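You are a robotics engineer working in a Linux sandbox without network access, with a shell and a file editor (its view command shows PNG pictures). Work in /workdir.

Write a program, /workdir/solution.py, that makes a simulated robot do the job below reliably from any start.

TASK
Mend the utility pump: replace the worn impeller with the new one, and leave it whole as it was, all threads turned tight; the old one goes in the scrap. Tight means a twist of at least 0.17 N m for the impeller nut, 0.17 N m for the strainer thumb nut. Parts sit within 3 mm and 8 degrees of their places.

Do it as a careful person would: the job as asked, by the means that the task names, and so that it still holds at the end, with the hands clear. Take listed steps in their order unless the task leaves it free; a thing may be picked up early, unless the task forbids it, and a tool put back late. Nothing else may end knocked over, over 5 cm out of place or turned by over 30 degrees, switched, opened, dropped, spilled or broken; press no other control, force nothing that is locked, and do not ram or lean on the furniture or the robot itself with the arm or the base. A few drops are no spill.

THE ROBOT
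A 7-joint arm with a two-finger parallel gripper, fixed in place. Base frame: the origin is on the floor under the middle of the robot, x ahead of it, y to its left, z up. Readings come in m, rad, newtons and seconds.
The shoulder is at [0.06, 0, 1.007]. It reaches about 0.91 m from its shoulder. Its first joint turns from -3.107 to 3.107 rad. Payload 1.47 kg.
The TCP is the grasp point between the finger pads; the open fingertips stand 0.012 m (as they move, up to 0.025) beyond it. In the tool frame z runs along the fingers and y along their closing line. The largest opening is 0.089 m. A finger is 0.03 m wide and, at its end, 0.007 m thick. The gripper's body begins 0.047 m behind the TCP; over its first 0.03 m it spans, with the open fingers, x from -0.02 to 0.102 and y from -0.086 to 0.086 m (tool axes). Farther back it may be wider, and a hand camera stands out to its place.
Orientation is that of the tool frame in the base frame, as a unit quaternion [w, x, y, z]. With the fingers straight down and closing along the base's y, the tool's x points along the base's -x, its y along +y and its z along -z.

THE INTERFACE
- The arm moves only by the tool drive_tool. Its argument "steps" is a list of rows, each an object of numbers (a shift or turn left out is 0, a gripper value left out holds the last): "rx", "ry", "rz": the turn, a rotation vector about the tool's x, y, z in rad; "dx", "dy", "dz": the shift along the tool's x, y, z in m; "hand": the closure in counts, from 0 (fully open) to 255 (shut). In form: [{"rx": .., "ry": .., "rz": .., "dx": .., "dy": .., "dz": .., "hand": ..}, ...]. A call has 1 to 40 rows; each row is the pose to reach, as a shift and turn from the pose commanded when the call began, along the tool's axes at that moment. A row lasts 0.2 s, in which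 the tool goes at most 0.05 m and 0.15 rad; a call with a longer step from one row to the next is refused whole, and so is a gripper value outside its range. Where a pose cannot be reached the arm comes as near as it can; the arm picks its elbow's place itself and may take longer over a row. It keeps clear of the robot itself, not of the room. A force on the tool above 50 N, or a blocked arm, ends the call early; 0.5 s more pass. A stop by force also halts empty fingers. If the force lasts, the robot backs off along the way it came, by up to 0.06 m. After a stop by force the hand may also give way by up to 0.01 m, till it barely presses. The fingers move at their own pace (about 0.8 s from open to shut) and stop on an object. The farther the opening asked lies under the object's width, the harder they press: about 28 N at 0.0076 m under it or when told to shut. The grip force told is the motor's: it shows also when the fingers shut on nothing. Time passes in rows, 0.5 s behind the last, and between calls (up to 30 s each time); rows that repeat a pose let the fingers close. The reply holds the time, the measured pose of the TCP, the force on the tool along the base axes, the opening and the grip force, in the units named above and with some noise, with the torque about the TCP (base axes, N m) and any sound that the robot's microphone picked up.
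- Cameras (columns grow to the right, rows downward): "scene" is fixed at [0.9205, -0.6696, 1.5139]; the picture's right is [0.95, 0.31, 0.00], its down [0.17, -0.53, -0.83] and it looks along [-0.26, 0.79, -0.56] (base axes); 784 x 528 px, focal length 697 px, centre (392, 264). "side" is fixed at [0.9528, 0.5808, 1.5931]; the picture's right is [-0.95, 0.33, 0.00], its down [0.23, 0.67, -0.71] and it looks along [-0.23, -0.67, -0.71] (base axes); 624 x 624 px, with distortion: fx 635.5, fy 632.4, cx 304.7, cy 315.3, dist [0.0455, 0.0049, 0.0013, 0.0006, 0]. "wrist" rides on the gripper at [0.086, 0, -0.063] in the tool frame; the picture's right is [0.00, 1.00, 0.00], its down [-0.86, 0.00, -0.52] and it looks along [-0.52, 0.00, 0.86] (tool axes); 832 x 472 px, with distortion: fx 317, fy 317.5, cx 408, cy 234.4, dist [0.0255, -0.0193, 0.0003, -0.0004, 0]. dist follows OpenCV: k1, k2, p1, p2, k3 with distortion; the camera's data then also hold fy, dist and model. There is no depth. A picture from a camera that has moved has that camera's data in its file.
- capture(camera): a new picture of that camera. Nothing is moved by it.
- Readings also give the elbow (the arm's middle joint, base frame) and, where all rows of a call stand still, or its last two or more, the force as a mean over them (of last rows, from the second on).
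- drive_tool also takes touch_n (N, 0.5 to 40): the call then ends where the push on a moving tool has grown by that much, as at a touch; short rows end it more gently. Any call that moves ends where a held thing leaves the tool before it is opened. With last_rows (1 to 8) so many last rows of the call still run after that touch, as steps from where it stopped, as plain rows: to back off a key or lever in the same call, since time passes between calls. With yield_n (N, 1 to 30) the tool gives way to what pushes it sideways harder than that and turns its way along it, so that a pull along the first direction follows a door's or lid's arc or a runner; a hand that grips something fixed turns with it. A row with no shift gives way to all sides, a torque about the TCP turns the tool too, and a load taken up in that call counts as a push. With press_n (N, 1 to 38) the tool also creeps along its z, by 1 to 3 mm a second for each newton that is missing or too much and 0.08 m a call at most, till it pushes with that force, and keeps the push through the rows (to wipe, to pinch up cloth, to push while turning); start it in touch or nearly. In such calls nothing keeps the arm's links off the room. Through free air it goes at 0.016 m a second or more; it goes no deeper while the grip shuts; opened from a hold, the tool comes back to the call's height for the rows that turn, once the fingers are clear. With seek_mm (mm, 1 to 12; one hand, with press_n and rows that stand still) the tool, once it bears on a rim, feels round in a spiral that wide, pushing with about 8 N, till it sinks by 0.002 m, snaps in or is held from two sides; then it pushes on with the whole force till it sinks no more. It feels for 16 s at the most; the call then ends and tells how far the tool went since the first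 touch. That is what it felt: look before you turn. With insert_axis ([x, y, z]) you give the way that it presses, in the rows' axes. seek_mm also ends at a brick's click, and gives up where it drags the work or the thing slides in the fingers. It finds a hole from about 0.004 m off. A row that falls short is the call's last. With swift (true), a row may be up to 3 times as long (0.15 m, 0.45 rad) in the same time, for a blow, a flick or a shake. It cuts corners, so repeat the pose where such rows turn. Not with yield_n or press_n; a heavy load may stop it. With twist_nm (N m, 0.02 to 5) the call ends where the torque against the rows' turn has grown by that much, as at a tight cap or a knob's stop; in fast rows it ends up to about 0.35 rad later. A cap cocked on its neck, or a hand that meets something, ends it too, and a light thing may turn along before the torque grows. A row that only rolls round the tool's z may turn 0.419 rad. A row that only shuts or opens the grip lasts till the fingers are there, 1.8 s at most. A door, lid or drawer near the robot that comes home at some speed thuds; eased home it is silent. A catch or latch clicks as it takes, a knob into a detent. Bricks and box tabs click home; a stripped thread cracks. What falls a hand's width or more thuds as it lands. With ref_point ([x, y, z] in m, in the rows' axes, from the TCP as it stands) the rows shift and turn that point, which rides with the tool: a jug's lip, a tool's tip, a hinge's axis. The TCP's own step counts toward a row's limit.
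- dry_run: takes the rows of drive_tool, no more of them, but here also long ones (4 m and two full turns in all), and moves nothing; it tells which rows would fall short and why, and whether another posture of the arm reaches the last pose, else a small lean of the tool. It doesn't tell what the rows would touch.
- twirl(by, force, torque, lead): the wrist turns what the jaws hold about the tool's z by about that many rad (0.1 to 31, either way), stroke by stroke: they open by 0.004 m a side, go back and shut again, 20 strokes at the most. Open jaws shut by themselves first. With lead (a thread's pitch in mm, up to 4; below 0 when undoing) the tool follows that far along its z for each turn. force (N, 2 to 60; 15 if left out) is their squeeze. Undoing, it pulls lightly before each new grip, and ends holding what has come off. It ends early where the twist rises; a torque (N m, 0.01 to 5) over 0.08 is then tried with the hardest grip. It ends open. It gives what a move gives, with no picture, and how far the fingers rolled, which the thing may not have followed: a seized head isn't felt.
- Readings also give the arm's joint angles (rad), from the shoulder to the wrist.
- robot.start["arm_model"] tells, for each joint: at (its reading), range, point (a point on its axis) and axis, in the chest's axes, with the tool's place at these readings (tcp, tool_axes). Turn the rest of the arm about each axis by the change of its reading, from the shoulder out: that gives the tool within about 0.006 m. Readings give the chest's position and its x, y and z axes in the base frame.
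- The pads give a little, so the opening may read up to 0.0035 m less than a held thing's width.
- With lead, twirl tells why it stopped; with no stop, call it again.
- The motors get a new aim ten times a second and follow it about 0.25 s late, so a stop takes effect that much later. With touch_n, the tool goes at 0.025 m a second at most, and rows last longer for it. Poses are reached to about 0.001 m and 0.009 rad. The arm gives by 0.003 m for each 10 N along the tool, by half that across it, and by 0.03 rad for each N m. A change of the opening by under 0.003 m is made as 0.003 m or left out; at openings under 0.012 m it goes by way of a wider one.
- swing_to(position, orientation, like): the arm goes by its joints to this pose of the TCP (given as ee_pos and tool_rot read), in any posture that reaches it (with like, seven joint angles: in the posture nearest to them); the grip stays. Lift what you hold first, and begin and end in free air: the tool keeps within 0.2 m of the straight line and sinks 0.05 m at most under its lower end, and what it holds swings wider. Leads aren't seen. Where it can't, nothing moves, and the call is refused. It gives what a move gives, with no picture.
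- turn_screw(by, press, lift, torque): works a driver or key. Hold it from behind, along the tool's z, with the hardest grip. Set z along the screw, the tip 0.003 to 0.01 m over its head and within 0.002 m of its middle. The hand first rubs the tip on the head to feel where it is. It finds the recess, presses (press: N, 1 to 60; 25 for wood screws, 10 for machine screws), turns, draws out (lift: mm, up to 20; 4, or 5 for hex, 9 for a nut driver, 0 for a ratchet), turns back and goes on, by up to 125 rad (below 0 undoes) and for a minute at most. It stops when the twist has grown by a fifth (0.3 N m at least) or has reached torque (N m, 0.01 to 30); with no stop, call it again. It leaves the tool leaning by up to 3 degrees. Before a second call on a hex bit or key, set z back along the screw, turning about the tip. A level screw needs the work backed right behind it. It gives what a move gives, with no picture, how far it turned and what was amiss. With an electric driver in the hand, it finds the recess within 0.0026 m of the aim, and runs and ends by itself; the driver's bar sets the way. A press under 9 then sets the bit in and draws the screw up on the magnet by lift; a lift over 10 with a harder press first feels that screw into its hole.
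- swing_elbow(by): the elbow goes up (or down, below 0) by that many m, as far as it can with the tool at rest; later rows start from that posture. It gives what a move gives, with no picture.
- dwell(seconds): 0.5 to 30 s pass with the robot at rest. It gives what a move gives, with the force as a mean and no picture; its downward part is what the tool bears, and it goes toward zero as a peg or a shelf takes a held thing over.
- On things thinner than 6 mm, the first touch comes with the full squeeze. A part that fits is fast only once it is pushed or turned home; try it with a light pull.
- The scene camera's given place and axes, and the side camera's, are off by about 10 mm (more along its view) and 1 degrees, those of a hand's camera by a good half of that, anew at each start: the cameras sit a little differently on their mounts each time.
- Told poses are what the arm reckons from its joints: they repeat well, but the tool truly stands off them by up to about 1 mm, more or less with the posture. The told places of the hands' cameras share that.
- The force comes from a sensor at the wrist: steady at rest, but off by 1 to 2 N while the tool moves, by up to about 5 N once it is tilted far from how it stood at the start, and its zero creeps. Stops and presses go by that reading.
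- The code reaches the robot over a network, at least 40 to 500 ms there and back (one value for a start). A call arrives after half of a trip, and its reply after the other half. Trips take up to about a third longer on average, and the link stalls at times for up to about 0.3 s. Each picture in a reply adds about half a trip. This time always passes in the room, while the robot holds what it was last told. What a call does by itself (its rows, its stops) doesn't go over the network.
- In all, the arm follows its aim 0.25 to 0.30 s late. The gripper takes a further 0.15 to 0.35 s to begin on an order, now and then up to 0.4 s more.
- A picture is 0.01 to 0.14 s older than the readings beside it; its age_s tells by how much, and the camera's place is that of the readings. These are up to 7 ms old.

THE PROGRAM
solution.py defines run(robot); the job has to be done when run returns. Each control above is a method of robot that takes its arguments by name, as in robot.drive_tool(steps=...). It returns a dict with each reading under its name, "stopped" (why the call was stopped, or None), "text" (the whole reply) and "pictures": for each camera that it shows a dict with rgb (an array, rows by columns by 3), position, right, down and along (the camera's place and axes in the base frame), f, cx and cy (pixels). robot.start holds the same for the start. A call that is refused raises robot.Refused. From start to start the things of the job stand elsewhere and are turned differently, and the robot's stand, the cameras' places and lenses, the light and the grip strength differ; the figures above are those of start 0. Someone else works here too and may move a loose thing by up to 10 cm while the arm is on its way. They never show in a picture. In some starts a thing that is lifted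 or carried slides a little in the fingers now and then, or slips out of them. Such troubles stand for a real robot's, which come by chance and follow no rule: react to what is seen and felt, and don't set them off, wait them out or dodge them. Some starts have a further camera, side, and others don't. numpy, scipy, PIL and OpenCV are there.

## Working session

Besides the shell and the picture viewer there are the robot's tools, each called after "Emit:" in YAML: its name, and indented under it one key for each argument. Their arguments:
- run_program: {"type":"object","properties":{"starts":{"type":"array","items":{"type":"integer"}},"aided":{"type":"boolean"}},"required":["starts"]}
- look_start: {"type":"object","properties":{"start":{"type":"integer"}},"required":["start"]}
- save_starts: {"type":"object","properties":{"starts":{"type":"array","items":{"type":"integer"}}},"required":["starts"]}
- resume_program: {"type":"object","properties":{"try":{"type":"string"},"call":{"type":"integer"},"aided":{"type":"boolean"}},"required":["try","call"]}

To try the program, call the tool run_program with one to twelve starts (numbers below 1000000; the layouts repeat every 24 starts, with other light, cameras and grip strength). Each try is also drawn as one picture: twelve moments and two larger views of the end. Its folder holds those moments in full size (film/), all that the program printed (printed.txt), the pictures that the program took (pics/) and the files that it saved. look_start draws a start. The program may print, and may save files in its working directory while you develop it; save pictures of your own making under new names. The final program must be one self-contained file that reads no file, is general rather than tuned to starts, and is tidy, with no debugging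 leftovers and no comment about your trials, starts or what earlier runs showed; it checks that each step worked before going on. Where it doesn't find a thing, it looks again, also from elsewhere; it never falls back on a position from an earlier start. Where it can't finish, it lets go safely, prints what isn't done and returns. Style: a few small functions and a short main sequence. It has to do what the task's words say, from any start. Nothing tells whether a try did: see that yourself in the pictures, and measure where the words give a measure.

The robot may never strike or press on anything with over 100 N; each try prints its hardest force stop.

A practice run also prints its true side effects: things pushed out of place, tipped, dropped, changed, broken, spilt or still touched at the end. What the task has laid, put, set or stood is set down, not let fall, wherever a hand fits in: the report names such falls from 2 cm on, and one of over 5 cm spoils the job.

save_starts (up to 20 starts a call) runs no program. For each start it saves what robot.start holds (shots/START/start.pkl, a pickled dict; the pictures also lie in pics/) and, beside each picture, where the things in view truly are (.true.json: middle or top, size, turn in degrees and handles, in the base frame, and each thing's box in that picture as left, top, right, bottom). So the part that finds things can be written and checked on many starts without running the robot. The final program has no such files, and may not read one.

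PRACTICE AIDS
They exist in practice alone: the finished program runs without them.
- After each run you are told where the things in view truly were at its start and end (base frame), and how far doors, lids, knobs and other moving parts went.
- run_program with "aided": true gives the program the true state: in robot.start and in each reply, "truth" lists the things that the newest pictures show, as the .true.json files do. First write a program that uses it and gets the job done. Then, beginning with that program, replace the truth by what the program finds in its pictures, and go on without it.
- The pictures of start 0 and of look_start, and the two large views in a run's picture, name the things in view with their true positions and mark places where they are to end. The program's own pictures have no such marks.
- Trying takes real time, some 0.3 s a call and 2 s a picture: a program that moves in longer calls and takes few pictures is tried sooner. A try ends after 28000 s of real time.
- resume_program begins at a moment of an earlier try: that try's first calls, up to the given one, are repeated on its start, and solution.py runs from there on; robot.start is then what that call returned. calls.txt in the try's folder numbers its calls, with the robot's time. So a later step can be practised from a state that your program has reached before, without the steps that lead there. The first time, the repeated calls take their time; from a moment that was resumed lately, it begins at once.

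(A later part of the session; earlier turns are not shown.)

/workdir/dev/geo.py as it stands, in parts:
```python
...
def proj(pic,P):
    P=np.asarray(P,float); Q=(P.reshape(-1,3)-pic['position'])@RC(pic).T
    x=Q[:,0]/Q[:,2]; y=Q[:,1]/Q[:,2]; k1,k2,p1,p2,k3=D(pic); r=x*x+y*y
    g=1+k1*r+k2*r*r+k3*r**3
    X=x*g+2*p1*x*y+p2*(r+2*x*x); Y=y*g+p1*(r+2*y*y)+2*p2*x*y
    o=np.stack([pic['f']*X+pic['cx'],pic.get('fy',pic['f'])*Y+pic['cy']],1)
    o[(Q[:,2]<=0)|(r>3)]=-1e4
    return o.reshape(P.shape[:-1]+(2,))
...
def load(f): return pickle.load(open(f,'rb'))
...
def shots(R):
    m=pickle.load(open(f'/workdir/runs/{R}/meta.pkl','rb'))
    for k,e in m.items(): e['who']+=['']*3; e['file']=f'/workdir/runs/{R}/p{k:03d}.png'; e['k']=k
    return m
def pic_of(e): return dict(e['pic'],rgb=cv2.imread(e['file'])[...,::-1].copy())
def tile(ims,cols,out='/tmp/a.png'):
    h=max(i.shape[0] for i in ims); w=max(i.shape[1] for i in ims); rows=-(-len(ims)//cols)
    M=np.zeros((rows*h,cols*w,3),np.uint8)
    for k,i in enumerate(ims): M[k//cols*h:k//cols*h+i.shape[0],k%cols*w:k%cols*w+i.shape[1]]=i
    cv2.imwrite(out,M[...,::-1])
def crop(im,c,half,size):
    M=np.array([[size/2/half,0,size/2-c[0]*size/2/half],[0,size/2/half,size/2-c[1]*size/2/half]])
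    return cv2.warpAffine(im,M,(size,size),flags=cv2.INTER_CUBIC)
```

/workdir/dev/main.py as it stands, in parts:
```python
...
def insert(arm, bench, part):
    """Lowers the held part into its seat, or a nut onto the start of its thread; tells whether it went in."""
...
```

```bash
cd /workdir; cat dev/hook.py; cat dev/lg.sh; cat dev/rp.py; cat dev/tl.py; cat dev/geo.py; ls runs; nproc; free -g
```

```text
# ---------------------------------------------------------------- dev hook
import pickle as _pk, sys as _sys, time as _time
_NOTES = []
class _Spy:
    def __init__(s, robot):
        s._r = robot; s.start = robot.start; s.Refused = robot.Refused; s.n = 0; s.truth = robot.start.get('truth'); s.log = open('log.txt', 'w'); s.meta = {}
        s.last = robot.start; s.part = ''
        _pk.dump(dict(robot.start), open('start.pkl', 'wb'))
    def say(s, text, loud=False):
        s.log.write('# %d %s\n' % (s.n, text)); s.log.flush()
        if loud: _NOTES.append('%d %s' % (s.n, text))
    def __getattr__(s, name):
        f = getattr(s._r, name)
        def call(**kw):
            fr = _sys._getframe(1); who = []; part = ''
            while fr and fr.f_code.co_name not in ('run', '<module>'):
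                who.append(fr.f_code.co_name)
                p = fr.f_locals.get('part')
                if p is not None and not part: part = getattr(p, 'name', '')
                fr = fr.f_back
            who = [w for w in who if not w.startswith(('<', '_'))]; s.part = part
            r = f(**kw); s.n += 1
            if 'ee_pos' in r: s.last = r
            L = [l for l in r['text'].split('\n') if not l.startswith(('chest', 'elbow', 'truth', 'joints allow', 'mean force'))]
            txt = ' | '.join(L).replace('wrist_', '').replace("; the commanded pose now lies on the row's line, as far along as the tool got", '')
            a = {k: v for k, v in kw.items() if k not in ('steps', 'orientation', 'like')}
            s.log.write('%d %s [%s] %s %s :: %s\n' % (s.n, name, part, '<'.join(who[:5]), a or '', txt if name != 'capture' else '')); s.log.flush()
            for word in ('left the tool', 'heard', 'short', 'reach', 'hold nothing'):
                if word in txt and name != 'capture': _NOTES.append('%d %s: %s %s' % (s.n, word, part, who[2:4])); break
            if 'seek_mm' in kw: _NOTES.append('%d seek %s' % (s.n, part))
            if name == 'capture':
                if r.get('truth') is not None: s.truth = r['truth']
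                pic = dict(r['pictures'][kw['camera']]); rgb = pic.pop('rgb')
                cv2.imwrite('p%03d.png' % s.n, rgb[..., ::-1])
                s.meta[s.n] = dict(pic=pic, cam=kw['camera'], truth=r.get('truth'), who=who, part=part, read={k: s.last[k] for k in ('ee_pos', 'tool_rot', 'grip_width', 'grip_force', 't', 'joint angles')})
                _pk.dump(s.meta, open('meta.pkl', 'wb'))
            return r
        return call
def _mm(p): return None if p is None else np.round(np.asarray(p) * 1000, 1).tolist()
def _wrap(name, after):
    f = globals()[name]
    def _g(*a, **k):
        r = f(*a, **k); after(r, *a, **k); return r
    globals()[name] = _g
def _true(kind, pose):
    T = [np.array(t['centre']) - kind.height / 2 * UP - pose[:3] for t in SPY.truth or [] if 'centre' in t]
    return _mm(min(T, key=np.linalg.norm)) if T else None
_wrap('calibrate', lambda r, arm, p: SPY.say('pump %s mount %s' % (_mm(r), _mm(arm.mount))))
_wrap('find_held', lambda r, v, kind, e: SPY.say('held %s agr %.2f true-est %s' % (_mm(r - e), agreement(v, kind.edges, r), _true(kind, r))))
_wrap('find', lambda r, v, kind, near, reach, *o: SPY.say('find reach %s none' % reach, reach < 0.02) if r is None else SPY.say('find reach %s at %s moved %.1f agr %.2f true-est %s' % (reach, _mm(r[:4]), 1000 * apart(r, near), agreement(v, kind.edges, r), _true(kind, r)), reach > 0.02))
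for _n in ('reach_for', 'insert', 'tighten', 'is_seen', 'park', 'scrap'):
    _wrap(_n, lambda r, *a, _n=_n: r or SPY.say('%s FALSE %s' % (_n, SPY.part), True))
_run = run
def run(robot):
    global SPY
    SPY = _Spy(robot); t0 = _time.time()
    try: _run(SPY)
    finally: print('; '.join(n.split(' at ')[0] for n in _NOTES)[:900]); print('real %.0f s, cpu %.0f s' % (_time.time() - t0, _time.process_time()))
#!/bin/bash
# lg.sh run from to [width]
awk -v a=$2 -v b=$3 '{n=($1=="#")?$2:$1} n>=a && n<=b' runs/$1/log.txt | grep -v ' capture ' | sed 's/joint angles: \[[^]]*\]//; s/tool_rot: \[[^]]*\]//; s/drive_tool/dt/; s/|  |/|/g; s/the force on the tool changed by as much as was asked/touch/; s/grip_//g; s/ee_pos: //; s/torque: \[[^]]*\] |//; s/drive<//; s/<handle//; s/; the commanded pose is now the measured one//; s/{.touch_n.: 3.5}//' | cut -c1-${4:-250}
from tl import *
import re, json, main, os
class Fake:
    class Refused(Exception): pass
    def __init__(s,R):
        s.m=shots(R); s.L=[l for l in open(f'/workdir/runs/{R}/log.txt') if l[0].isdigit()]; s.n=0
        f=f'/workdir/runs/{R}/start.pkl'
        s.start=load(f if os.path.exists(f) else f'/workdir/shots/{R.split("start")[1]}/start.pkl')
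    def __getattr__(s,name):
        def call(**kw):
            l=s.L[s.n]; s.n+=1; assert l.split()[1]==name,(name,l)
            if name=='capture': return {'pictures':{kw['camera']:pic_of(s.m[s.n])}}
            r={'stopped':None}
            for f in l.split('::')[1].split('|'):
                if ':' not in f: continue
                k,v=f.strip().split(':',1)
                if k.startswith('stopped'): r['stopped']=v
                else:
                    try: r[k]=json.loads(v)
                    except Exception: pass
            return r
        return call
def calib(R):
    a=Arm(Fake(R)); p=calibrate(a,spot_pump(a)); return a,p
def view3(a,e):
    p=pic_of(e); tcp,ax,w=hand_of(e); p['position']=tcp+camera_axes(p)@a.camera_offset; return View(p,a.mount,(tcp,ax,w))
import time
from geo import *
from main import *
np.set_printoptions(precision=2,suppress=True,linewidth=200)
T0=Rotation.from_rotvec(np.radians([-24.43,-24.43,87.53])).as_matrix()
def hand_of(e):
    r=e['read']; w,*x=r['tool_rot']; return np.array(r['ee_pos']),Rotation.from_quat([*x,w]).as_matrix(),r['grip_width']
def view2(e,mount=np.zeros(6)):
    p=pic_of(e); tcp,ax,w=hand_of(e); p['position']=tcp+camera_axes(p)@T0.T@np.array([.0862,0,-.0631]); return View(p,mount,(tcp,ax,w))
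mounts=load('/workdir/dev/mounts2.pkl')
KIND={'strainer thumb nut':THUMB_NUT,'impeller nut':IMPELLER_NUT,'inlet filter sleeve':SLEEVE,'suction plate':PLATE,'strainer foot':STRAINER,'new impeller':IMPELLER,'worn impeller':IMPELLER}
def tpose(t): return make_pose(np.array(t['centre'])-KIND[t['name']].height/2*UP,np.radians(t['yaw']))
def overlay(view,edges,pose,size=300,half=None):
    rows,px,n=placed(view,edges,pose)
    c=view.project(pose[:3]) if not len(px) else (px.min(0)+px.max(0))/2
    half=half or (max(np.ptp(px,axis=0).max()*0.7,25) if len(px) else 100)
    im=crop(view.picture['rgb'],c,half,size); im=(255*(im/max(np.percentile(im,99),40)).clip(0,1)**0.7).astype(np.uint8)
    for p in (px-c)*size/2/half+size/2: cv2.circle(im,(int(p[0]*8),int(p[1]*8)),8,(0,255,0),-1,cv2.LINE_AA,3)
    return im
import numpy as np, cv2, pickle
def K(pic): return np.array([[pic['f'],0,pic['cx']],[0,pic.get('fy',pic['f']),pic['cy']],[0,0,1.]])
def D(pic): return np.array(pic.get('dist',np.zeros(5)),float)
def RC(pic): return np.array([pic['right'],pic['down'],pic['along']],float)
def proj(pic,P):
    P=np.asarray(P,float); Q=(P.reshape(-1,3)-pic['position'])@RC(pic).T
    x=Q[:,0]/Q[:,2]; y=Q[:,1]/Q[:,2]; k1,k2,p1,p2,k3=D(pic); r=x*x+y*y
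    g=1+k1*r+k2*r*r+k3*r**3
    X=x*g+2*p1*x*y+p2*(r+2*x*x); Y=y*g+p1*(r+2*y*y)+2*p2*x*y
    o=np.stack([pic['f']*X+pic['cx'],pic.get('fy',pic['f'])*Y+pic['cy']],1)
    o[(Q[:,2]<=0)|(r>3)]=-1e4
    return o.reshape(P.shape[:-1]+(2,))
def ortho(pic,c,z,half,res,yaw=0):
    n=int(2*half/res); a=(np.arange(n)-n/2+.5)*res
    U,V=np.meshgrid(a,-a); u=np.array([np.cos(yaw),np.sin(yaw),0]); v=np.array([-np.sin(yaw),np.cos(yaw),0])
    P=np.array([c[0],c[1],z])+U[...,None]*u+V[...,None]*v
    m=proj(pic,P).astype(np.float32)
    return cv2.remap(pic['rgb'],m[...,0],m[...,1],cv2.INTER_CUBIC)
def load(f): return pickle.load(open(f,'rb'))
import glob
from scipy.spatial.transform import Rotation
def shots(R):
    m=pickle.load(open(f'/workdir/runs/{R}/meta.pkl','rb'))
    for k,e in m.items(): e['who']+=['']*3; e['file']=f'/workdir/runs/{R}/p{k:03d}.png'; e['k']=k
    return m
def pic_of(e): return dict(e['pic'],rgb=cv2.imread(e['file'])[...,::-1].copy())
def tile(ims,cols,out='/tmp/a.png'):
    h=max(i.shape[0] for i in ims); w=max(i.shape[1] for i in ims); rows=-(-len(ims)//cols)
    M=np.zeros((rows*h,cols*w,3),np.uint8)
    for k,i in enumerate(ims): M[k//cols*h:k//cols*h+i.shape[0],k%cols*w:k%cols*w+i.shape[1]]=i
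    cv2.imwrite(out,M[...,::-1])
def crop(im,c,half,size):
    M=np.array([[size/2/half,0,size/2-c[0]*size/2/half],[0,size/2/half,size/2-c[1]*size/2/half]])
    return cv2.warpAffine(im,M,(size,size),flags=cv2.INTER_CUBIC)
003_start0
004_start23
005_start23
006_start23
007_start23
008_start23
009_start23
010_start23
011_start16
011_start2
011_start5
011_start7
012_start1
013_start24
013_start27
013_start28
013_start29
013_start30
013_start31
013_start34
013_start37
013_start38
013_start39
013_start41
013_start45
2
               total        used        free      shared  buff/cache   available
Mem:               3           0           3           0           0           3
Swap:              0           0           0
```

```bash
cd /workdir; cat dev/slips.py; cd dev; python3 slips.py 01 2>&1 | cut -c1-260 | tail -70
```

```text
import sys,re
from tl import *
for R in sorted(glob.glob('/workdir/runs/%s*'%sys.argv[1])):
    R=R.split('/')[-1]; m=shots(R)
    for l in open(f'/workdir/runs/{R}/log.txt'):
        if 'left the tool' in l:
            n=int(l.split()[0]); part=l.split('[')[1].split(']')[0]; pos=np.array(eval(re.search(r'ee_pos: (\[[^]]*\])',l).group(1)))
            print(R,n,part,l.split()[len(part.split())+2],pos.round(3).tolist())
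            for k in [k for k in sorted(m) if k>n][:3]:
                T=[t for t in m[k]['truth'] or [] if t['name'].split()[-1]==part.split()[-1] and (('thumb' in t['name'])==('thumb' in part))]
                print('     ',k,[(t['name'][:12],t['centre'],t.get('tilt'),t['yaw']) for t in T])
Traceback (most recent call last):
  File "/workdir/dev/slips.py", line 4, in <module>
    R=R.split('/')[-1]; m=shots(R)
                          ~~~~~^^^
  File "/workdir/dev/geo.py", line 23, in shots
    m=pickle.load(open(f'/workdir/runs/{R}/meta.pkl','rb'))
                  ~~~~^^^^^^^^^^^^^^^^^^^^^^^^^^^^^^^^^^^^
FileNotFoundError: [Errno 2] No such file or directory: '/workdir/runs/010_start23/meta.pkl'
```

```bash
cd /workdir; ls runs/013_start34 | head -30; cat runs/013_start34/printed.txt; python3 - <<'E'
import pickle
s=pickle.load(open('runs/013_start34/start.pkl','rb'))
for k,v in s.items():
    if k not in('pictures','text'): print(k,v)
E
```

```text
calls.txt
film
film.png
log.txt
meta.pkl
p001.png
p002.png
p005.png
p007.png
p009.png
p011.png
p013.png
p015.png
p017.png
p019.png
p027.png
p029.png
p031.png
p033.png
p048.png
p063.png
p076.png
p089.png
p102.png
p118.png
p126.png
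p128.png
p135.png
p138.png
p141.png
Stopped, because the right thumb nut would not go where it belongs. Not done: fit the right thumb nut, fit the left thumb nut.
31 find reach 0.015 none; 31 find reach 0.3; 254 left the tool: right thumb nut ['rise', 'lift']; 259 find reach 0.015 none; 259 find reach 0.3; 278 tighten FALSE right thumb nut; 299 tighten FALSE right thumb nut; 320 tighten FALSE right thumb nut; 342 tighten FALSE right thumb nut; 364 tighten FALSE right thumb nut; 386 tighten FALSE right thumb nut; 407 tighten FALSE right thumb nut
real 4879 s, cpu 22 s
stopped None
t 0.0
ee_pos [0.3887, 0.0491, 1.1872]
tool_rot [0.0, 0.002, 1.0, 0.0]
wrist_force [0.0, -0.2, 0.0]
wrist_torque [0.04, 0.01, 0.0]
grip_width 0.0888
grip_force 0.0
joint angles [1.201, -0.585, -0.644, 1.777, -0.351, 1.836, -2.592]
elbow [0.0441, -0.1289, 1.2751]
chest position [-0.0, 0.0001, 1.0071]
chest axes [[1.0, 0.0, 0.0], [0.0, 1.0, 0.0], [0.0, 0.0, 1.0]]
truth [{'name': 'new impeller', 'centre': [0.686, -0.029, 0.753], 'size': [0.067, 0.07, 0.026], 'yaw': 79.0, 'tilt': 0, 'foot_top_z': [0.74, 0.766]}, {'name': 'suction plate', 'centre': [0.594, 0.283, 0.881], 'size': [0.14, 0.14, 0.022], 'yaw': -45.0, 'tilt': 0, 'foot_top_z': [0.87, 0.892]}, {'name': 'strainer foot', 'centre': [0.594, 0.283, 0.897], 'size': [0.14, 0.14, 0.047], 'yaw': -45.0, 'tilt': 0, 'foot_top_z': [0.874, 0.921]}, {'name': 'strainer thumb nut', 'centre': [0.554, 0.322, 0.912], 'size': [0.022, 0.022, 0.014], 'yaw': -45.0, 'tilt': 0, 'foot_top_z': [0.905, 0.919]}, {'name': 'strainer thumb nut', 'centre': [0.634, 0.243, 0.912], 'size': [0.022, 0.022, 0.014], 'yaw': -45.0, 'tilt': 0, 'foot_top_z': [0.905, 0.919]}, {'name': 'scrap', 'top': [0.799, 0.106, 0.744], 'size': [0.12, 0.11], 'yaw': -45.0}]
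arm_model {'at': [1.20096, -0.58399, -0.6442, 1.77709, -0.35046, 1.83521, -2.59112], 'range': [[-3.05433, 3.05433], [-2.02458, 2.05949], [-3.05433, 3.05433], [-0.05236, 3.15905], [-3.05433, 3.05433], [-1.65806, 3.10669], [-3.05433, 3.05433]], 'point': [[0.06, 0.0, 0.0], [0.06, 0.0, 0.0], [0.0016, -0.1506, 0.2444], [0.0437, -0.1294, 0.2676], [0.3238, 0.0099, 0.4271], [0.3238, 0.0099, 0.4271], [0.3887, 0.0493, 0.3301]], 'axis': [[0.0, 0.0, 1.0], [-0.9324, 0.3615, 0.0], [-0.1993, -0.5141, 0.8343], [-0.5644, 0.7562, 0.3311], [0.8249, 0.5016, 0.2606], [-0.5195, 0.8545, -0.0003], [-0.0005, -0.0007, -1.0]], 'slides': [False, False, False, False, False, False, False], 'tcp': [0.3886, 0.0492, 0.1803], 'tool_axes': [[-1.0, 0.0043, 0.0005], [0.0043, 1.0, -0.0007], [-0.0005, -0.0007, -1.0]]}
```

```bash
cd /workdir/dev; (python3 slips.py 011; python3 slips.py 012; python3 slips.py 013) 2>&1 | cut -c1-230 | tail -70; cd ..; python3 - <<'E'
import pickle,numpy as np
s=pickle.load(open('runs/013_start34/start.pkl','rb'))
print(s['text'][:1500])
E
```

```text
011_start16 88 inlet filter sleeve move<lower<put [0.02, 0.645, 0.865]
      90 [('inlet filter', [0.021, 0.648, 0.752], 0, 0.0)]
      93 [('inlet filter', [0.011, 0.646, 0.752], 0, 0.0)]
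      96 [('inlet filter', [0.011, 0.646, 0.752], 0, 0.0)]
012_start1 70 strainer foot drive<move<set_down<park [0.569, -0.006, 0.852]
      75 [('strainer foo', [0.577, -0.004, 0.763], 0, -91.0)]
      79 [('strainer foo', [0.577, -0.004, 0.763], 0, -91.0)]
      81 [('strainer foo', [0.577, -0.004, 0.763], 0, -91.0)]
013_start27 111 impeller nut drive<move<set_down<park<handle [0.418, 0.384, 0.967]
      115 [('impeller nut', [0.169, 0.022, 0.053], 0, 84.0)]
      118 []
      121 []
013_start28 169 impeller nut drive<move<rise<lift<handle [0.22, 0.362, 0.915]
      174 [('impeller nut', [-0.01, 0.505, 0.01], 90, -97.0)]
      176 [('impeller nut', [-0.01, 0.505, 0.01], 90, -97.0)]
      179 []
013_start29 280 right thumb nut drive<move<insert<fit<handle [0.596, 0.272, 0.967]
      284 [('strainer thu', [0.445, 0.198, 0.747], 0, 0.0), ('strainer thu', [0.559, 0.233, 0.747], 0, -61.0)]
      288 [('strainer thu', [0.445, 0.198, 0.747], 0, 0.0), ('strainer thu', [0.559, 0.233, 0.747], 0, -61.0)]
013_start34 254 right thumb nut drive<move<rise<lift<handle [0.312, 0.311, 0.885]
      259 [('strainer thu', [0.294, 0.372, 0.747], 0, -60.0), ('strainer thu', [0.36, 0.282, 0.747], 180, 173.0)]
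      263 [('strainer thu', [0.294, 0.372, 0.747], 0, -60.0), ('strainer thu', [0.36, 0.282, 0.747], 180, 173.0)]
      265 [('strainer thu', [0.294, 0.372, 0.747], 0, -60.0), ('strainer thu', [0.36, 0.282, 0.747], 180, 173.0)]
013_start38 42 left thumb nut drive<move<set_down<park<handle [0.341, 0.234, 0.968]
      46 [('strainer thu', [0.348, 0.248, 0.747], 0, -169.0), ('strainer thu', [0.528, 0.349, 0.912], 0, -45.0)]
      50 [('strainer thu', [0.348, 0.248, 0.747], 0, -169.0), ('strainer thu', [0.528, 0.349, 0.912], 0, -45.0)]
      52 [('strainer thu', [0.348, 0.248, 0.747], 0, -169.0), ('strainer thu', [0.528, 0.349, 0.912], 0, -45.0)]
013_start38 55 left thumb nut drive<move<rise<lift<handle [0.349, 0.248, 0.844]
      60 []
      64 []
      66 []
013_start38 118 strainer foot drive<move<set_down<park<handle [0.309, 0.514, 1.0]
      122 []
      126 []
      128 []
013_start38 172 impeller nut drive<move<rise<lift<handle [0.489, 0.389, 0.968]
      177 []
      189 []
      199 []
013_start38 195 worn impeller drive<move<rise<lift<handle [0.489, 0.389, 0.984]
      199 []
      201 []
      204 []
013_start41 110 impeller nut drive<move<set_down<park<handle [0.406, -0.054, 0.966]
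      114 [('impeller nut', [0.275, 0.027, 0.747], 180, -171.0)]
      118 [('impeller nut', [0.275, 0.027, 0.747], 180, -171.0)]
      120 [('impeller nut', [0.275, 0.027, 0.747], 180, -171.0)]
t: 0.0
ee_pos: [0.3887, 0.0491, 1.1872]
tool_rot: [0.0, 0.002, 1.0, 0.0]
wrist_force: [0.0, -0.2, 0.0]
wrist_torque: [0.04, 0.01, 0.0]
grip_width: 0.0888
grip_force: 0.0
joint angles: [1.201, -0.585, -0.644, 1.777, -0.351, 1.836, -2.592]
elbow: [0.0441, -0.1289, 1.2751]
chest position: [-0.0, 0.0001, 1.0071]
chest axes: [[1.0, 0.0, 0.0], [0.0, 1.0, 0.0], [0.0, 0.0, 1.0]]
```

```bash
cd /workdir; dev/lg.sh 013_start24 33 66 210; cat dev/slides.py; cd dev; python3 slides.py 012 013 2>&1 | cut -c1-200 | tail -20
```

```text
34 dt [left thumb nut] move<reach_for  :: t: 51.5 | [0.5897, 0.2857, 0.9709] | force: [0.3, -0.3, 0.0] |  width: 0.0876 | force: 0.0 | 
35 dt [left thumb nut] set_fingers<reach_for  :: t: 53.3 | [0.5893, 0.2858, 0.9708] | force: [0.1, -0.1, 0.0] |  width: 0.0396 | force: 0.1 | 
36 dt [left thumb nut] move<reach_for  :: t: 54.0 | [0.5898, 0.2862, 0.9584] | force: [-0.1, -0.1, 0.1] |  width: 0.0396 | force: 0.2 | 
37 dt [left thumb nut] feel<reach_for  :: t: 55.7 | [0.5901, 0.2864, 0.9307] | force: [0.3, -0.2, 0.3] |  width: 0.0392 | force: 0.1 | 
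38 twirl [left thumb nut] twirl<lift {'by': -31, 'lead': -1.0, 'force': 30} :: t: 129.8 | [0.5896, 0.2866, 0.933] | force: [-0.3, -0.2, 0.0] |  width: 0.0344 | force: 0.1 | fingers rolled: -15.202 | strokes: 7
39 twirl [left thumb nut] twirl<lift {'by': -31, 'lead': -1.0, 'force': 30} :: t: 192.4 | [0.5894, 0.2863, 0.9345] | force: [-0.1, -0.3, -0.4] |  width: 0.034 | force: 0.0 | fingers rolled: -12.741 | strokes: 5
40 twirl [left thumb nut] twirl<lift {'by': -31, 'lead': -1.0, 'force': 30} :: t: 251.0 | [0.5899, 0.2864, 0.9402] | force: [0.0, -0.1, -0.7] |  width: 0.022 | force: 27.8 | fingers rolled: -12.566 | strokes: 5
41 dt [left thumb nut] move<rise<lift  :: t: 252.0 | [0.5891, 0.2862, 0.968] | force: [-0.1, -0.2, -0.6] |  width: 0.022 | force: 28.2 | 
42 dt [left thumb nut] move<set_down<park  :: t: 256.6 | [0.3726, 0.3273, 0.9668] | force: [0.1, 0.0, -0.8] |  width: 0.022 | force: 28.0 | 
43 dt [left thumb nut] move<set_down<park  :: t: 258.0 | [0.3285, 0.3348, 0.9672] | force: [0.2, -0.1, -0.5] |  width: 0.022 | force: 28.2 | 
44 dt [left thumb nut] move<set_down<park  :: t: 259.5 | [0.3284, 0.3357, 0.822] | force: [-0.1, -0.2, -1.1] |  width: 0.022 | force: 27.1 | 
45 dt [left thumb nut] feel<set_down<park  :: t: 262.7 | [0.3289, 0.3351, 0.7651] | force: [-0.2, -0.1, 1.1] |  width: 0.022 | force: 27.8 | stopped in row 2: touch
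46 dt [left thumb nut] set_fingers<set_down<park  :: t: 263.9 | [0.3289, 0.335, 0.7651] | force: [0.1, -0.1, -0.3] |  width: 0.0392 | force: 0.0 | 
47 dt [left thumb nut] move<rise<set_down<park  :: t: 265.3 | [0.3287, 0.3362, 0.8376] | force: [0.0, -0.1, -0.3] |  width: 0.0392 | force: 0.0 | 
# 48 find reach 0.015 at [328.9, 335.3, 740.1, -1050.8] moved 0.2 agr 0.76 true-est [0.1, 0.7, -0.1]
49 dt [left thumb nut] move<rise<set_down<park  :: t: 267.4 | [0.3296, 0.3357, 0.9697] | force: [0.1, -0.1, -0.4] |  width: 0.0392 | force: 0.1 | 
50 dt [right thumb nut] move<reach_for  :: t: 270.1 | [0.669, 0.2069, 0.9692] | force: [0.2, -0.3, -0.7] |  width: 0.0392 | force: 0.1 | 
51 dt [right thumb nut] move<reach_for  :: t: 270.9 | [0.6686, 0.2069, 0.9574] | force: [0.0, -0.2, -0.1] |  width: 0.0392 | force: 0.0 | 
52 dt [right thumb nut] feel<reach_for  :: t: 272.5 | [0.6694, 0.2065, 0.9322] | force: [0.1, -0.1, -0.2] |  width: 0.0392 | force: 0.1 | 
53 twirl [right thumb nut] twirl<lift {'by': -31, 'lead': -1.0, 'force': 30} :: t: 339.4 | [0.6686, 0.2071, 0.9343] | force: [-0.1, -0.1, -0.6] |  width: 0.0344 | force: 0.0 | fingers rolled: -15.184 | strokes:
54 twirl [right thumb nut] twirl<lift {'by': -31, 'lead': -1.0, 'force': 30} :: t: 402.1 | [0.6688, 0.2068, 0.9358] | force: [0.0, 0.0, -0.6] |  width: 0.0344 | force: 0.0 | fingers rolled: -12.566 | strokes: 5
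55 twirl [right thumb nut] twirl<lift {'by': -31, 'lead': -1.0, 'force': 30} :: t: 461.6 | [0.6679, 0.2068, 0.9423] | force: [0.1, -0.1, -0.9] |  width: 0.0224 | force: 27.5 | fingers rolled: -12.392 | strokes:
56 dt [right thumb nut] move<rise<lift  :: t: 462.6 | [0.6682, 0.2071, 0.9673] | force: [0.3, 0.0, -1.1] |  width: 0.0224 | force: 28.0 | 
57 dt [right thumb nut] move<set_down<park  :: t: 467.0 | [0.3456, 0.2742, 0.9652] | force: [0.0, -0.9, -0.9] |  width: 0.0224 | force: 28.2 | 
58 dt [right thumb nut] move<set_down<park  :: t: 468.4 | [0.3469, 0.2766, 0.8226] | force: [0.0, -0.6, -1.1] |  width: 0.0224 | force: 28.2 | 
59 dt [right thumb nut] feel<set_down<park  :: t: 471.6 | [0.347, 0.2748, 0.7658] | force: [0.1, -0.4, -0.9] |  width: 0.022 | force: 27.7 | stopped in row 2: touch
60 dt [right thumb nut] set_fingers<set_down<park  :: t: 472.9 | [0.3471, 0.2749, 0.7658] | force: [0.2, -0.3, -0.5] |  width: 0.0392 | force: 0.0 | 
61 dt [right thumb nut] move<rise<set_down<park  :: t: 474.5 | [0.3464, 0.2756, 0.8376] | force: [-0.2, -0.7, -0.7] |  width: 0.0392 | force: 0.1 | 
# 62 find reach 0.015 at [346.5, 274.1, 740.1, -786.8] moved 0.9 agr 0.81 true-est [0.5, 0.9, -0.1]
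63 dt [right thumb nut] move<rise<set_down<park  :: t: 476.6 | [0.3463, 0.2749, 0.9701] | force: [0.0, -0.5, -0.5] |  width: 0.0392 | force: 0.1 | 
64 dt [strainer foot] move<reach_for  :: t: 478.8 | [0.6304, 0.2464, 0.9691] | force: [-0.1, -0.6, -0.4] |  width: 0.0392 | force: 0.1 | 
65 dt [strainer foot] set_fingers<reach_for  :: t: 480.0 | [0.63, 0.2465, 0.9687] | force: [-0.1, -0.4, -0.6] |  width: 0.0312 | force: 0.1 | 
66 dt [strainer foot] move<reach_for  :: t: 480.7 | [0.6293, 0.2468, 0.9573] | force: [0.1, -0.3, -0.2] |  width: 0.0312 | force: 0.0 | 
import sys,re,glob,numpy as np
HOLD={'nut':.027,'foot':.058,'sleeve':.026,'plate':.03,'impeller':.0415}
for R in sorted(sum([glob.glob('/workdir/runs/%s*'%a) for a in sys.argv[1:]],[])):
    out=[]; z0=None; pz=None; F=0
    for l in open(R+'/log.txt'):
        if l.startswith('#'):
            if ' pump ' in l: pz=eval(l.split('pump ')[1].split(' mount')[0])[2]
            if ' held ' in l:
                h=eval(l.split('held ')[1].split(' agr')[0]); out.append('%s:F(%.0f,%.0f,%.0f|%.0f,%.0f)'%(part.split()[-1][:3],*h[:3],h[4]/17.4,h[5]/17.4) if max(map(abs,h[:3]))>2.2 else '.')
            continue
        part=l.split('[')[1].split(']')[0]
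        m=re.search(r'ee_pos: (\[[^]]*\])',l)
        if not m: continue
        z=eval(m.group(1))[2]; F=max(F,float(re.search(r'grip_force: ([\d.]+)',l).group(1)))
        if 'left the tool' in l: out.append(part.split()[-1][:3]+':OUT')
        if 'feel<set_down' in l:
            d=z-.74-HOLD[part.split()[-1]]-.004*('worn' in part); out.append('%s:P%.0f'%(part.split()[-1][:3],1000*d) if abs(d)>.0032 else ',')
    print(R.split('/')[-1],'z',pz,'F',F,' '.join(out))
012_start1 z None F 28.7 , , foo:OUT , , pla:P5 , imp:P4
013_start24 z 740.1 F 28.7 , , , , , , , . . . . . . .
013_start27 z 740.2 F 26.3 , , foo:P6 , pla:P7 nut:OUT
013_start28 z 740.6 F 28.6 , , , , , , , . nut:OUT
013_start29 z 740.6 F 28.5 , , , , , , , . . . pla:P5 . . . nut:OUT
013_start30 z 740.3 F 28.8 , , , , , , , . . . . . . .
013_start31 z 740.2 F 24.6 , , , , , , , . nut:F(3,-0,3|-0,-0) . . . . .
013_start34 z 740.2 F 28.7 , , , , , , imp:P5 . . . . . nut:OUT . . nut:F(-0,-0,-3|-1,0) nut:F(-0,-0,-3|-1,0) . . nut:F(-1,-1,-3|-1,0)
013_start37 z 740.5 F 27.5 , , , , , , , . . . . . . .
013_start38 z 741.2 F 28.3 nut:OUT nut:OUT , nut:P7 foo:OUT , , , nut:OUT , imp:OUT
013_start39 z 741.1 F 28.6 , , , , , , , . . . . . . .
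013_start41 z 741.0 F 28.6 , , , , , nut:OUT , , . . . . .
013_start45 z 740.8 F 28.5 , , , , , , , . . . . . . .
```

```bash
cd /workdir; grep -h -B1 'left the tool' runs/013*/log.txt runs/012*/log.txt | sed 's/joint angles: \[[^]]*\]//; s/tool_rot: \[[^]]*\]//; s/torque: \[[^]]*\] |//' | cut -c1-330
```

```text
110 drive_tool [impeller nut] drive<move<rise<lift<handle  :: t: 732.4 | ee_pos: [0.5579, 0.3883, 0.9674] |  | force: [0.2, -0.3, -1.0] |  grip_width: 0.0205 | grip_force: 25.5 | 
111 drive_tool [impeller nut] drive<move<set_down<park<handle  :: t: 735.5 | ee_pos: [0.4179, 0.3844, 0.9674] |  | force: [0.2, -0.1, -0.7] |  grip_width: 0.0 | grip_force: 21.4 |  | heard: thud, thud | stopped in row 12: the held thing left the tool; the commanded pose is now the measured one
--
168 drive_tool [impeller nut] set_fingers<lift<handle  :: t: 836.9 | ee_pos: [0.2198, 0.3623, 0.7684] |  | force: [0.7, 0.3, 0.6] |  grip_width: 0.0205 | grip_force: 27.9 | 
169 drive_tool [impeller nut] drive<move<rise<lift<handle  :: t: 838.9 | ee_pos: [0.2195, 0.3624, 0.9152] |  | force: [0.6, 0.3, 0.2] |  grip_width: 0.0 | grip_force: 22.7 |  | heard: thud | stopped in row 8: the held thing left the tool; the commanded pose is now the measured one
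--
279 drive_tool [right thumb nut] drive<move<rise<lift<handle  :: t: 1192.7 | ee_pos: [0.49, 0.1587, 0.9674] |  | force: [-0.5, 0.1, -0.6] |  grip_width: 0.0221 | grip_force: 28.2 | 
280 drive_tool [right thumb nut] drive<move<insert<fit<handle  :: t: 1194.3 | ee_pos: [0.5962, 0.2724, 0.9673] |  | force: [-0.4, 0.7, -0.4] |  grip_width: 0.0017 | grip_force: 0.0 |  | heard: thud | stopped in row 5: the held thing left the tool; the commanded pose is now the measured one
--
253 drive_tool [right thumb nut] set_fingers<lift<handle  :: t: 1083.8 | ee_pos: [0.3118, 0.3112, 0.7677] |  | force: [0.0, -0.4, -0.1] |  grip_width: 0.022 | grip_force: 28.0 | 
254 drive_tool [right thumb nut] drive<move<rise<lift<handle  :: t: 1085.6 | ee_pos: [0.3118, 0.3114, 0.8854] |  | force: [0.0, -0.6, -0.3] |  grip_width: 0.002 | grip_force: 0.1 |  | stopped in row 6: the held thing left the tool; the commanded pose is now the measured one
--
41 drive_tool [left thumb nut] drive<move<rise<lift<handle  :: t: 241.3 | ee_pos: [0.4498, 0.4285, 0.9691] |  | force: [-0.2, 0.3, -0.2] |  grip_width: 0.022 | grip_force: 28.1 | 
42 drive_tool [left thumb nut] drive<move<set_down<park<handle  :: t: 245.9 | ee_pos: [0.3411, 0.2337, 0.9682] |  | force: [0.0, 0.6, 0.4] |  grip_width: 0.0 | grip_force: 22.8 |  | heard: thud | stopped in row 20: the held thing left the tool; the commanded pose is now the measured one
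--
54 drive_tool [left thumb nut] set_fingers<lift<handle  :: t: 259.3 | ee_pos: [0.3497, 0.2487, 0.7679] |  | force: [-0.2, 0.3, 0.2] |  grip_width: 0.0232 | grip_force: 27.7 | 
55 drive_tool [left thumb nut] drive<move<rise<lift<handle  :: t: 260.7 | ee_pos: [0.3491, 0.2481, 0.8437] |  | force: [-0.6, 0.2, -0.1] |  grip_width: 0.0016 | grip_force: 0.1 |  | stopped in row 5: the held thing left the tool; the commanded pose is now the measured one
--
117 drive_tool [strainer foot] drive<move<rise<lift<handle  :: t: 533.9 | ee_pos: [0.4898, 0.3888, 0.9997] |  | force: [0.1, 0.2, -1.1] |  grip_width: 0.014 | grip_force: 27.8 | 
118 drive_tool [strainer foot] drive<move<set_down<park<handle  :: t: 535.9 | ee_pos: [0.3088, 0.5135, 0.9997] |  | force: [-0.5, 0.0, -0.2] |  grip_width: 0.0 | grip_force: 20.1 |  | heard: thud | stopped in row 6: the held thing left the tool; the commanded pose is now the measured one
--
171 twirl [impeller nut] twirl<lift<handle {'by': -31, 'lead': -1.0, 'force': 30} :: t: 809.8 | ee_pos: [0.4891, 0.3894, 0.9196] |  | force: [-0.3, 0.1, -0.9] |  grip_width: 0.0204 | grip_force: 28.0 |  | fingers rolled: -12.566 | strokes: 5 | stopped: it has come off its thread and is still held
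172 drive_tool [impeller nut] drive<move<rise<lift<handle  :: t: 811.0 | ee_pos: [0.4887, 0.3894, 0.9684] |  | force: [-0.2, 0.4, -0.4] |  grip_width: 0.0 | grip_force: 22.6 |  | stopped in row 3: the held thing left the tool; the commanded pose is now the measured one
--
194 drive_tool [worn impeller] set_fingers<lift<handle  :: t: 885.7 | ee_pos: [0.4892, 0.3897, 0.8966] |  | force: [0.1, 0.3, -0.5] |  grip_width: 0.0204 | grip_force: 28.2 | 
195 drive_tool [worn impeller] drive<move<rise<lift<handle  :: t: 887.3 | ee_pos: [0.4892, 0.3892, 0.984] |  | force: [-0.1, 0.3, 0.1] |  grip_width: 0.0 | grip_force: 20.7 |  | stopped in row 5: the held thing left the tool; the commanded pose is now the measured one
--
109 drive_tool [impeller nut] drive<move<rise<lift<handle  :: t: 758.6 | ee_pos: [0.4706, -0.2197, 0.9688] |  | force: [-0.6, -0.8, -0.4] |  grip_width: 0.0203 | grip_force: 27.6 | 
110 drive_tool [impeller nut] drive<move<set_down<park<handle  :: t: 762.6 | ee_pos: [0.4057, -0.0537, 0.9661] |  | force: [-0.3, -1.0, 0.1] |  grip_width: 0.0 | grip_force: 22.8 |  | heard: thud | stopped in row 18: the held thing left the tool; the commanded pose is now the measured one
--
69 drive_tool [strainer foot] drive<move<set_down<park  :: t: 489.1 | ee_pos: [0.5687, -0.0045, 0.9962] |  | force: [0.0, -0.2, -0.8] |  grip_width: 0.0139 | grip_force: 27.8 | 
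70 drive_tool [strainer foot] drive<move<set_down<park  :: t: 490.8 | ee_pos: [0.5689, -0.0055, 0.8524] |  | force: [0.0, -0.2, 0.2] |  grip_width: 0.0 | grip_force: 21.4 |  | heard: thud | stopped in row 4: the held thing left the tool; the commanded pose is now the measured one
```

```bash
cd /workdir/dev; cat t_plan.py; timeout 500 python3 t_plan.py | tail -5; ls ../shots | tr '\n' ' '
```

```text
from tl import *
import json
class V:
    def colour(s,n,g): return np.ones(g.shape[:2],np.float32)
ims=[]
for s in range(24):
    T=sum([(lambda T:T if isinstance(T,list) else T.get('things',T))(json.load(open(f))) for f in glob.glob(f'/workdir/shots/{s}/pics/*.true.json')],[]); g=lambda n:[t for t in T if t['name']==n][0]
    t=g('strainer foot'); b=Bench(make_pose(at_height(t['centre'],.74),np.radians(t['yaw'])),make_pose(at_height(g('scrap')['top'],.74))); b.views=[V()]
    covers=[Part(n,k,b.pose(q),b.pose(q)) for n,k,q in COVERS]; new=Part('new',IMPELLER,b.pose(IMPELLER_SEAT),tpose(g('new impeller'))); worn=Part('worn',IMPELLER,b.pose(IMPELLER_SEAT),b.pose(IMPELLER_SEAT)); b.parts=covers+[new,worn]
    for p in sorted(covers,key=lambda p:-p.kind.radius): p.spot=b.free_spot(p)
    im=np.full((270,320,3),255,np.uint8); px=lambda q:tuple(((((q[:3]-b.pump[:3])@turn_of(b.pump))[:2]*[1,-1]+[.35,.3])*400).astype(int).tolist())
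    cv2.rectangle(im,px(on_pose(b.pump,(-.31,-.27,0))),px(on_pose(b.pump,(.6,.42,0))),(150,100,0))
    for r in (.28,.66): cv2.circle(im,px(SHOULDER),int(r*400),(200,200,200))
    def hand(p,place,period):
        y=b.hand_yaw(p,place,period); cv2.line(im,px(place),px(place[:3]+.1*heading(y)),(255,0,0)); cv2.line(im,px(place[:3]-.03*heading(y+1.57)),px(place[:3]+.03*heading(y+1.57)),(255,0,0)); return y
    for p in covers:
        assert abs(wrap(b.hand_yaw(p,p.seat,p.kind.period)-b.pump[3]-np.pi/2))<1e-6,(s,p.name)
        q=b.free_spot(p); y=hand(p,q,0); p.pose=make_pose(q[:3],y-np.pi/2); p.spot=None
    for p in covers:
        d=wrap(b.hand_yaw(p,p.pose,p.kind.period)-p.pose[3]-np.pi/2)
        if abs(d)>1e-3: print(s,p.name,d)
    hand(new,new.pose,IMPELLER.period); hand(worn,b.tray+make_pose(.004*UP,b.pump[3]-b.tray[3]),0)
    for o in b.obstacles(None): cv2.circle(im,px(o),int(o[3]*400),(0,0,0))
    cv2.putText(im,str(s),(3,15),0,.5,(0,0,255)); ims.append(im)
tile(ims,6)
10 right thumb nut -0.5235987755982983
11 right thumb nut -0.5235987755982983
14 filter sleeve -0.5235987755982983
15 right thumb nut -0.5235987755982983
22 right thumb nut -0.5235987755982983
0 1 10 11 12 13 14 15 16 17 18 19 2 20 21 22 23 3 4 5 6 7 8 9 
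```

View /workdir/start0/pics/000_scene.png

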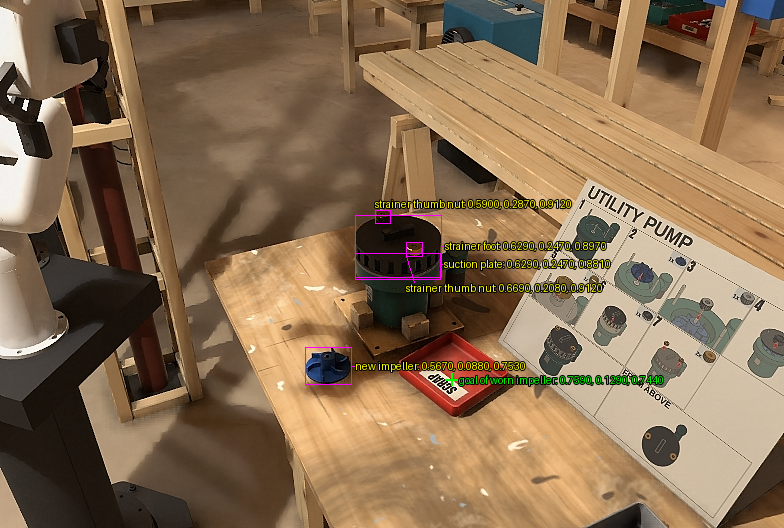

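View /tmp/a.png

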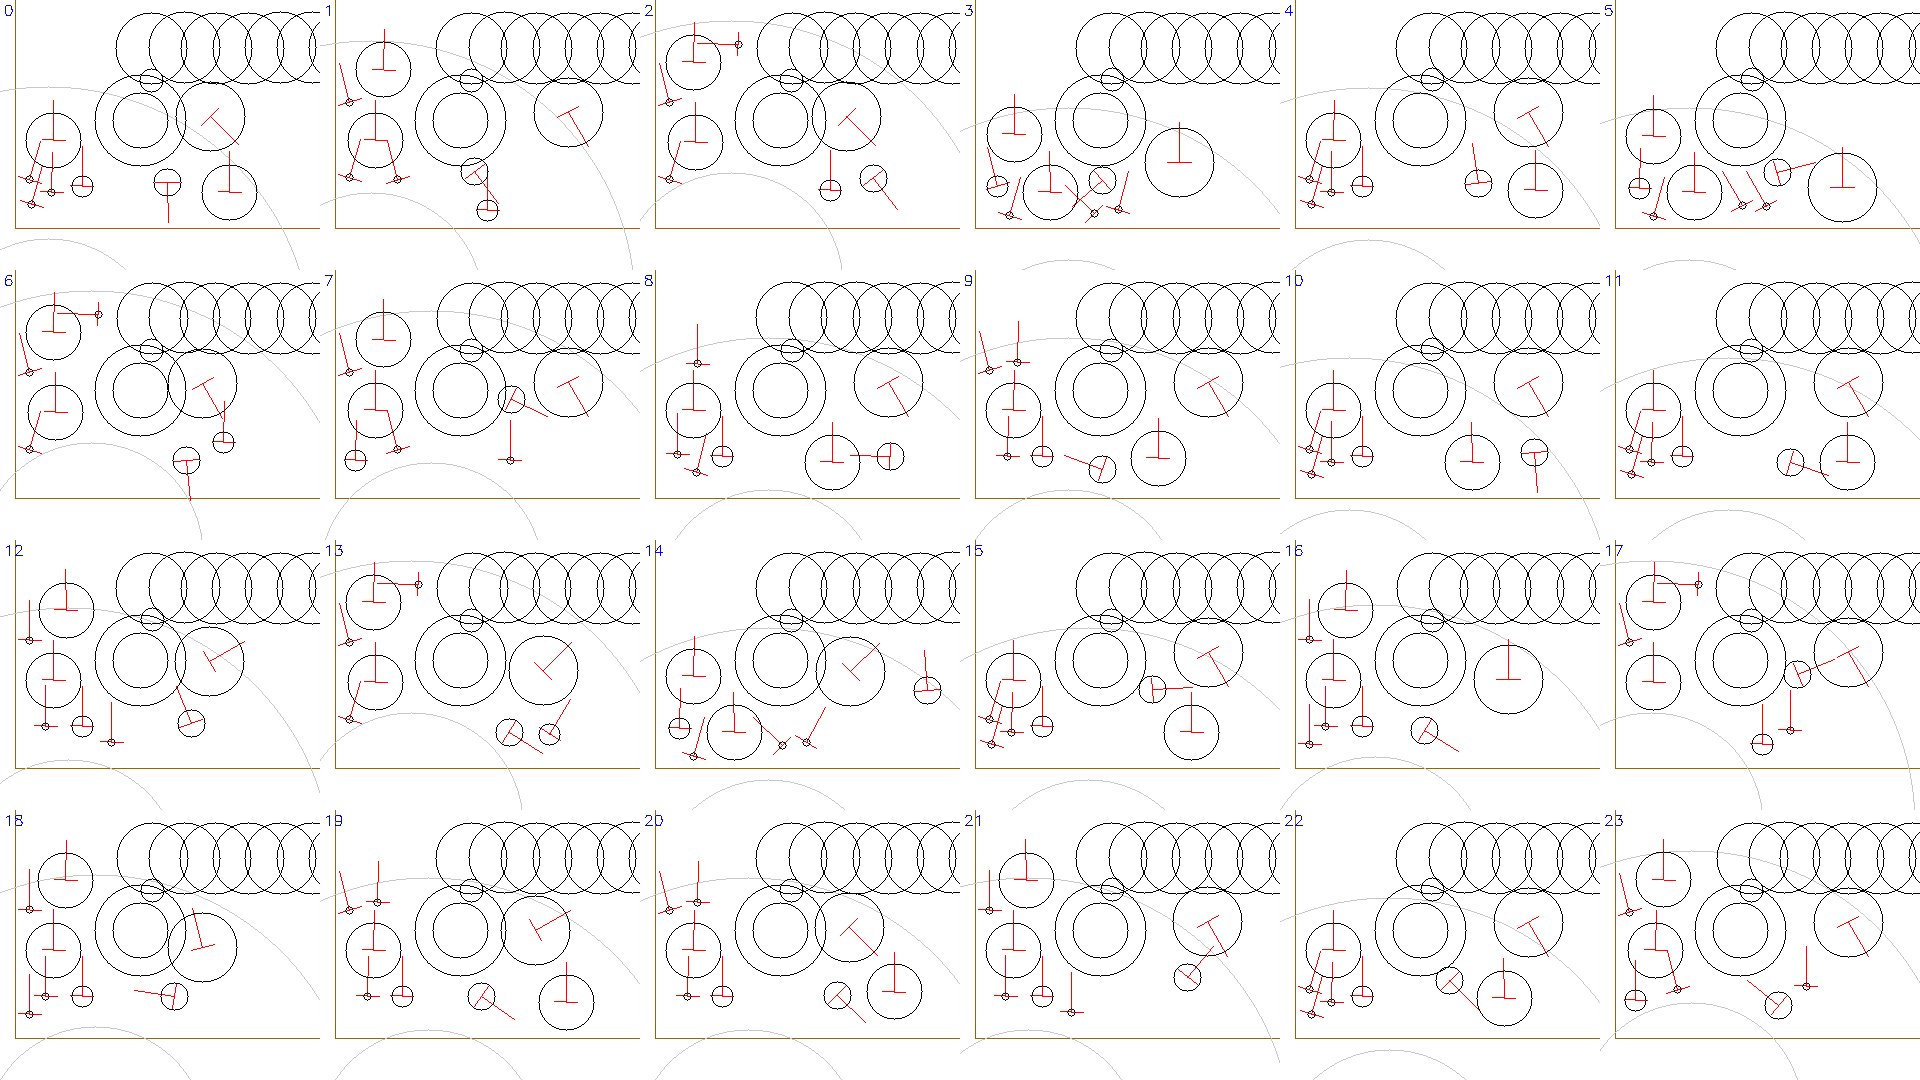

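```bash
cd /workdir/dev; cat > /tmp/v.py <<'E'
import sys; sys.path.insert(0,'/workdir/dev')
from tl import *
ims=[]
for R in ['013_start24','013_start28','013_start29','013_start30','013_start31','013_start34','013_start37','013_start39','013_start41','013_start45']:
    m=shots(R); row=[]
    for name in ('strainer thumb nut','impeller nut'):
        c=[]
        for k,e in m.items():
            if e['cam']!='wrist' or not e['truth']: continue
            for t in e['truth']:
                if t['name']==name and t['centre'][2]<0.76 and t['centre'][2]>0.74:
                    d=np.linalg.norm(e['pic']['position']-np.array(t['centre'])); px=proj(e['pic'],t['centre'])
                    if 40<px[0]<790 and 40<px[1]<430: c.append((d,k,px))
        c.sort(key=lambda a:a[0])
        if not c: continue
        for d,k,px in (c[0],min(c,key=lambda a:abs(a[0]-.2)),min(c,key=lambda a:abs(a[0]-.33))):
            im=crop(pic_of(m[k])['rgb'],px,317*.03/d,160); cv2.putText(im,'%.2f'%d,(2,12),0,.4,(0,255,0)); row.append(im)
    ims+=row+[np.zeros((160,160,3),np.uint8)]*(6-len(row))
tile(ims,12)
E
python3 /tmp/v.py
```

```text
(no output)
```

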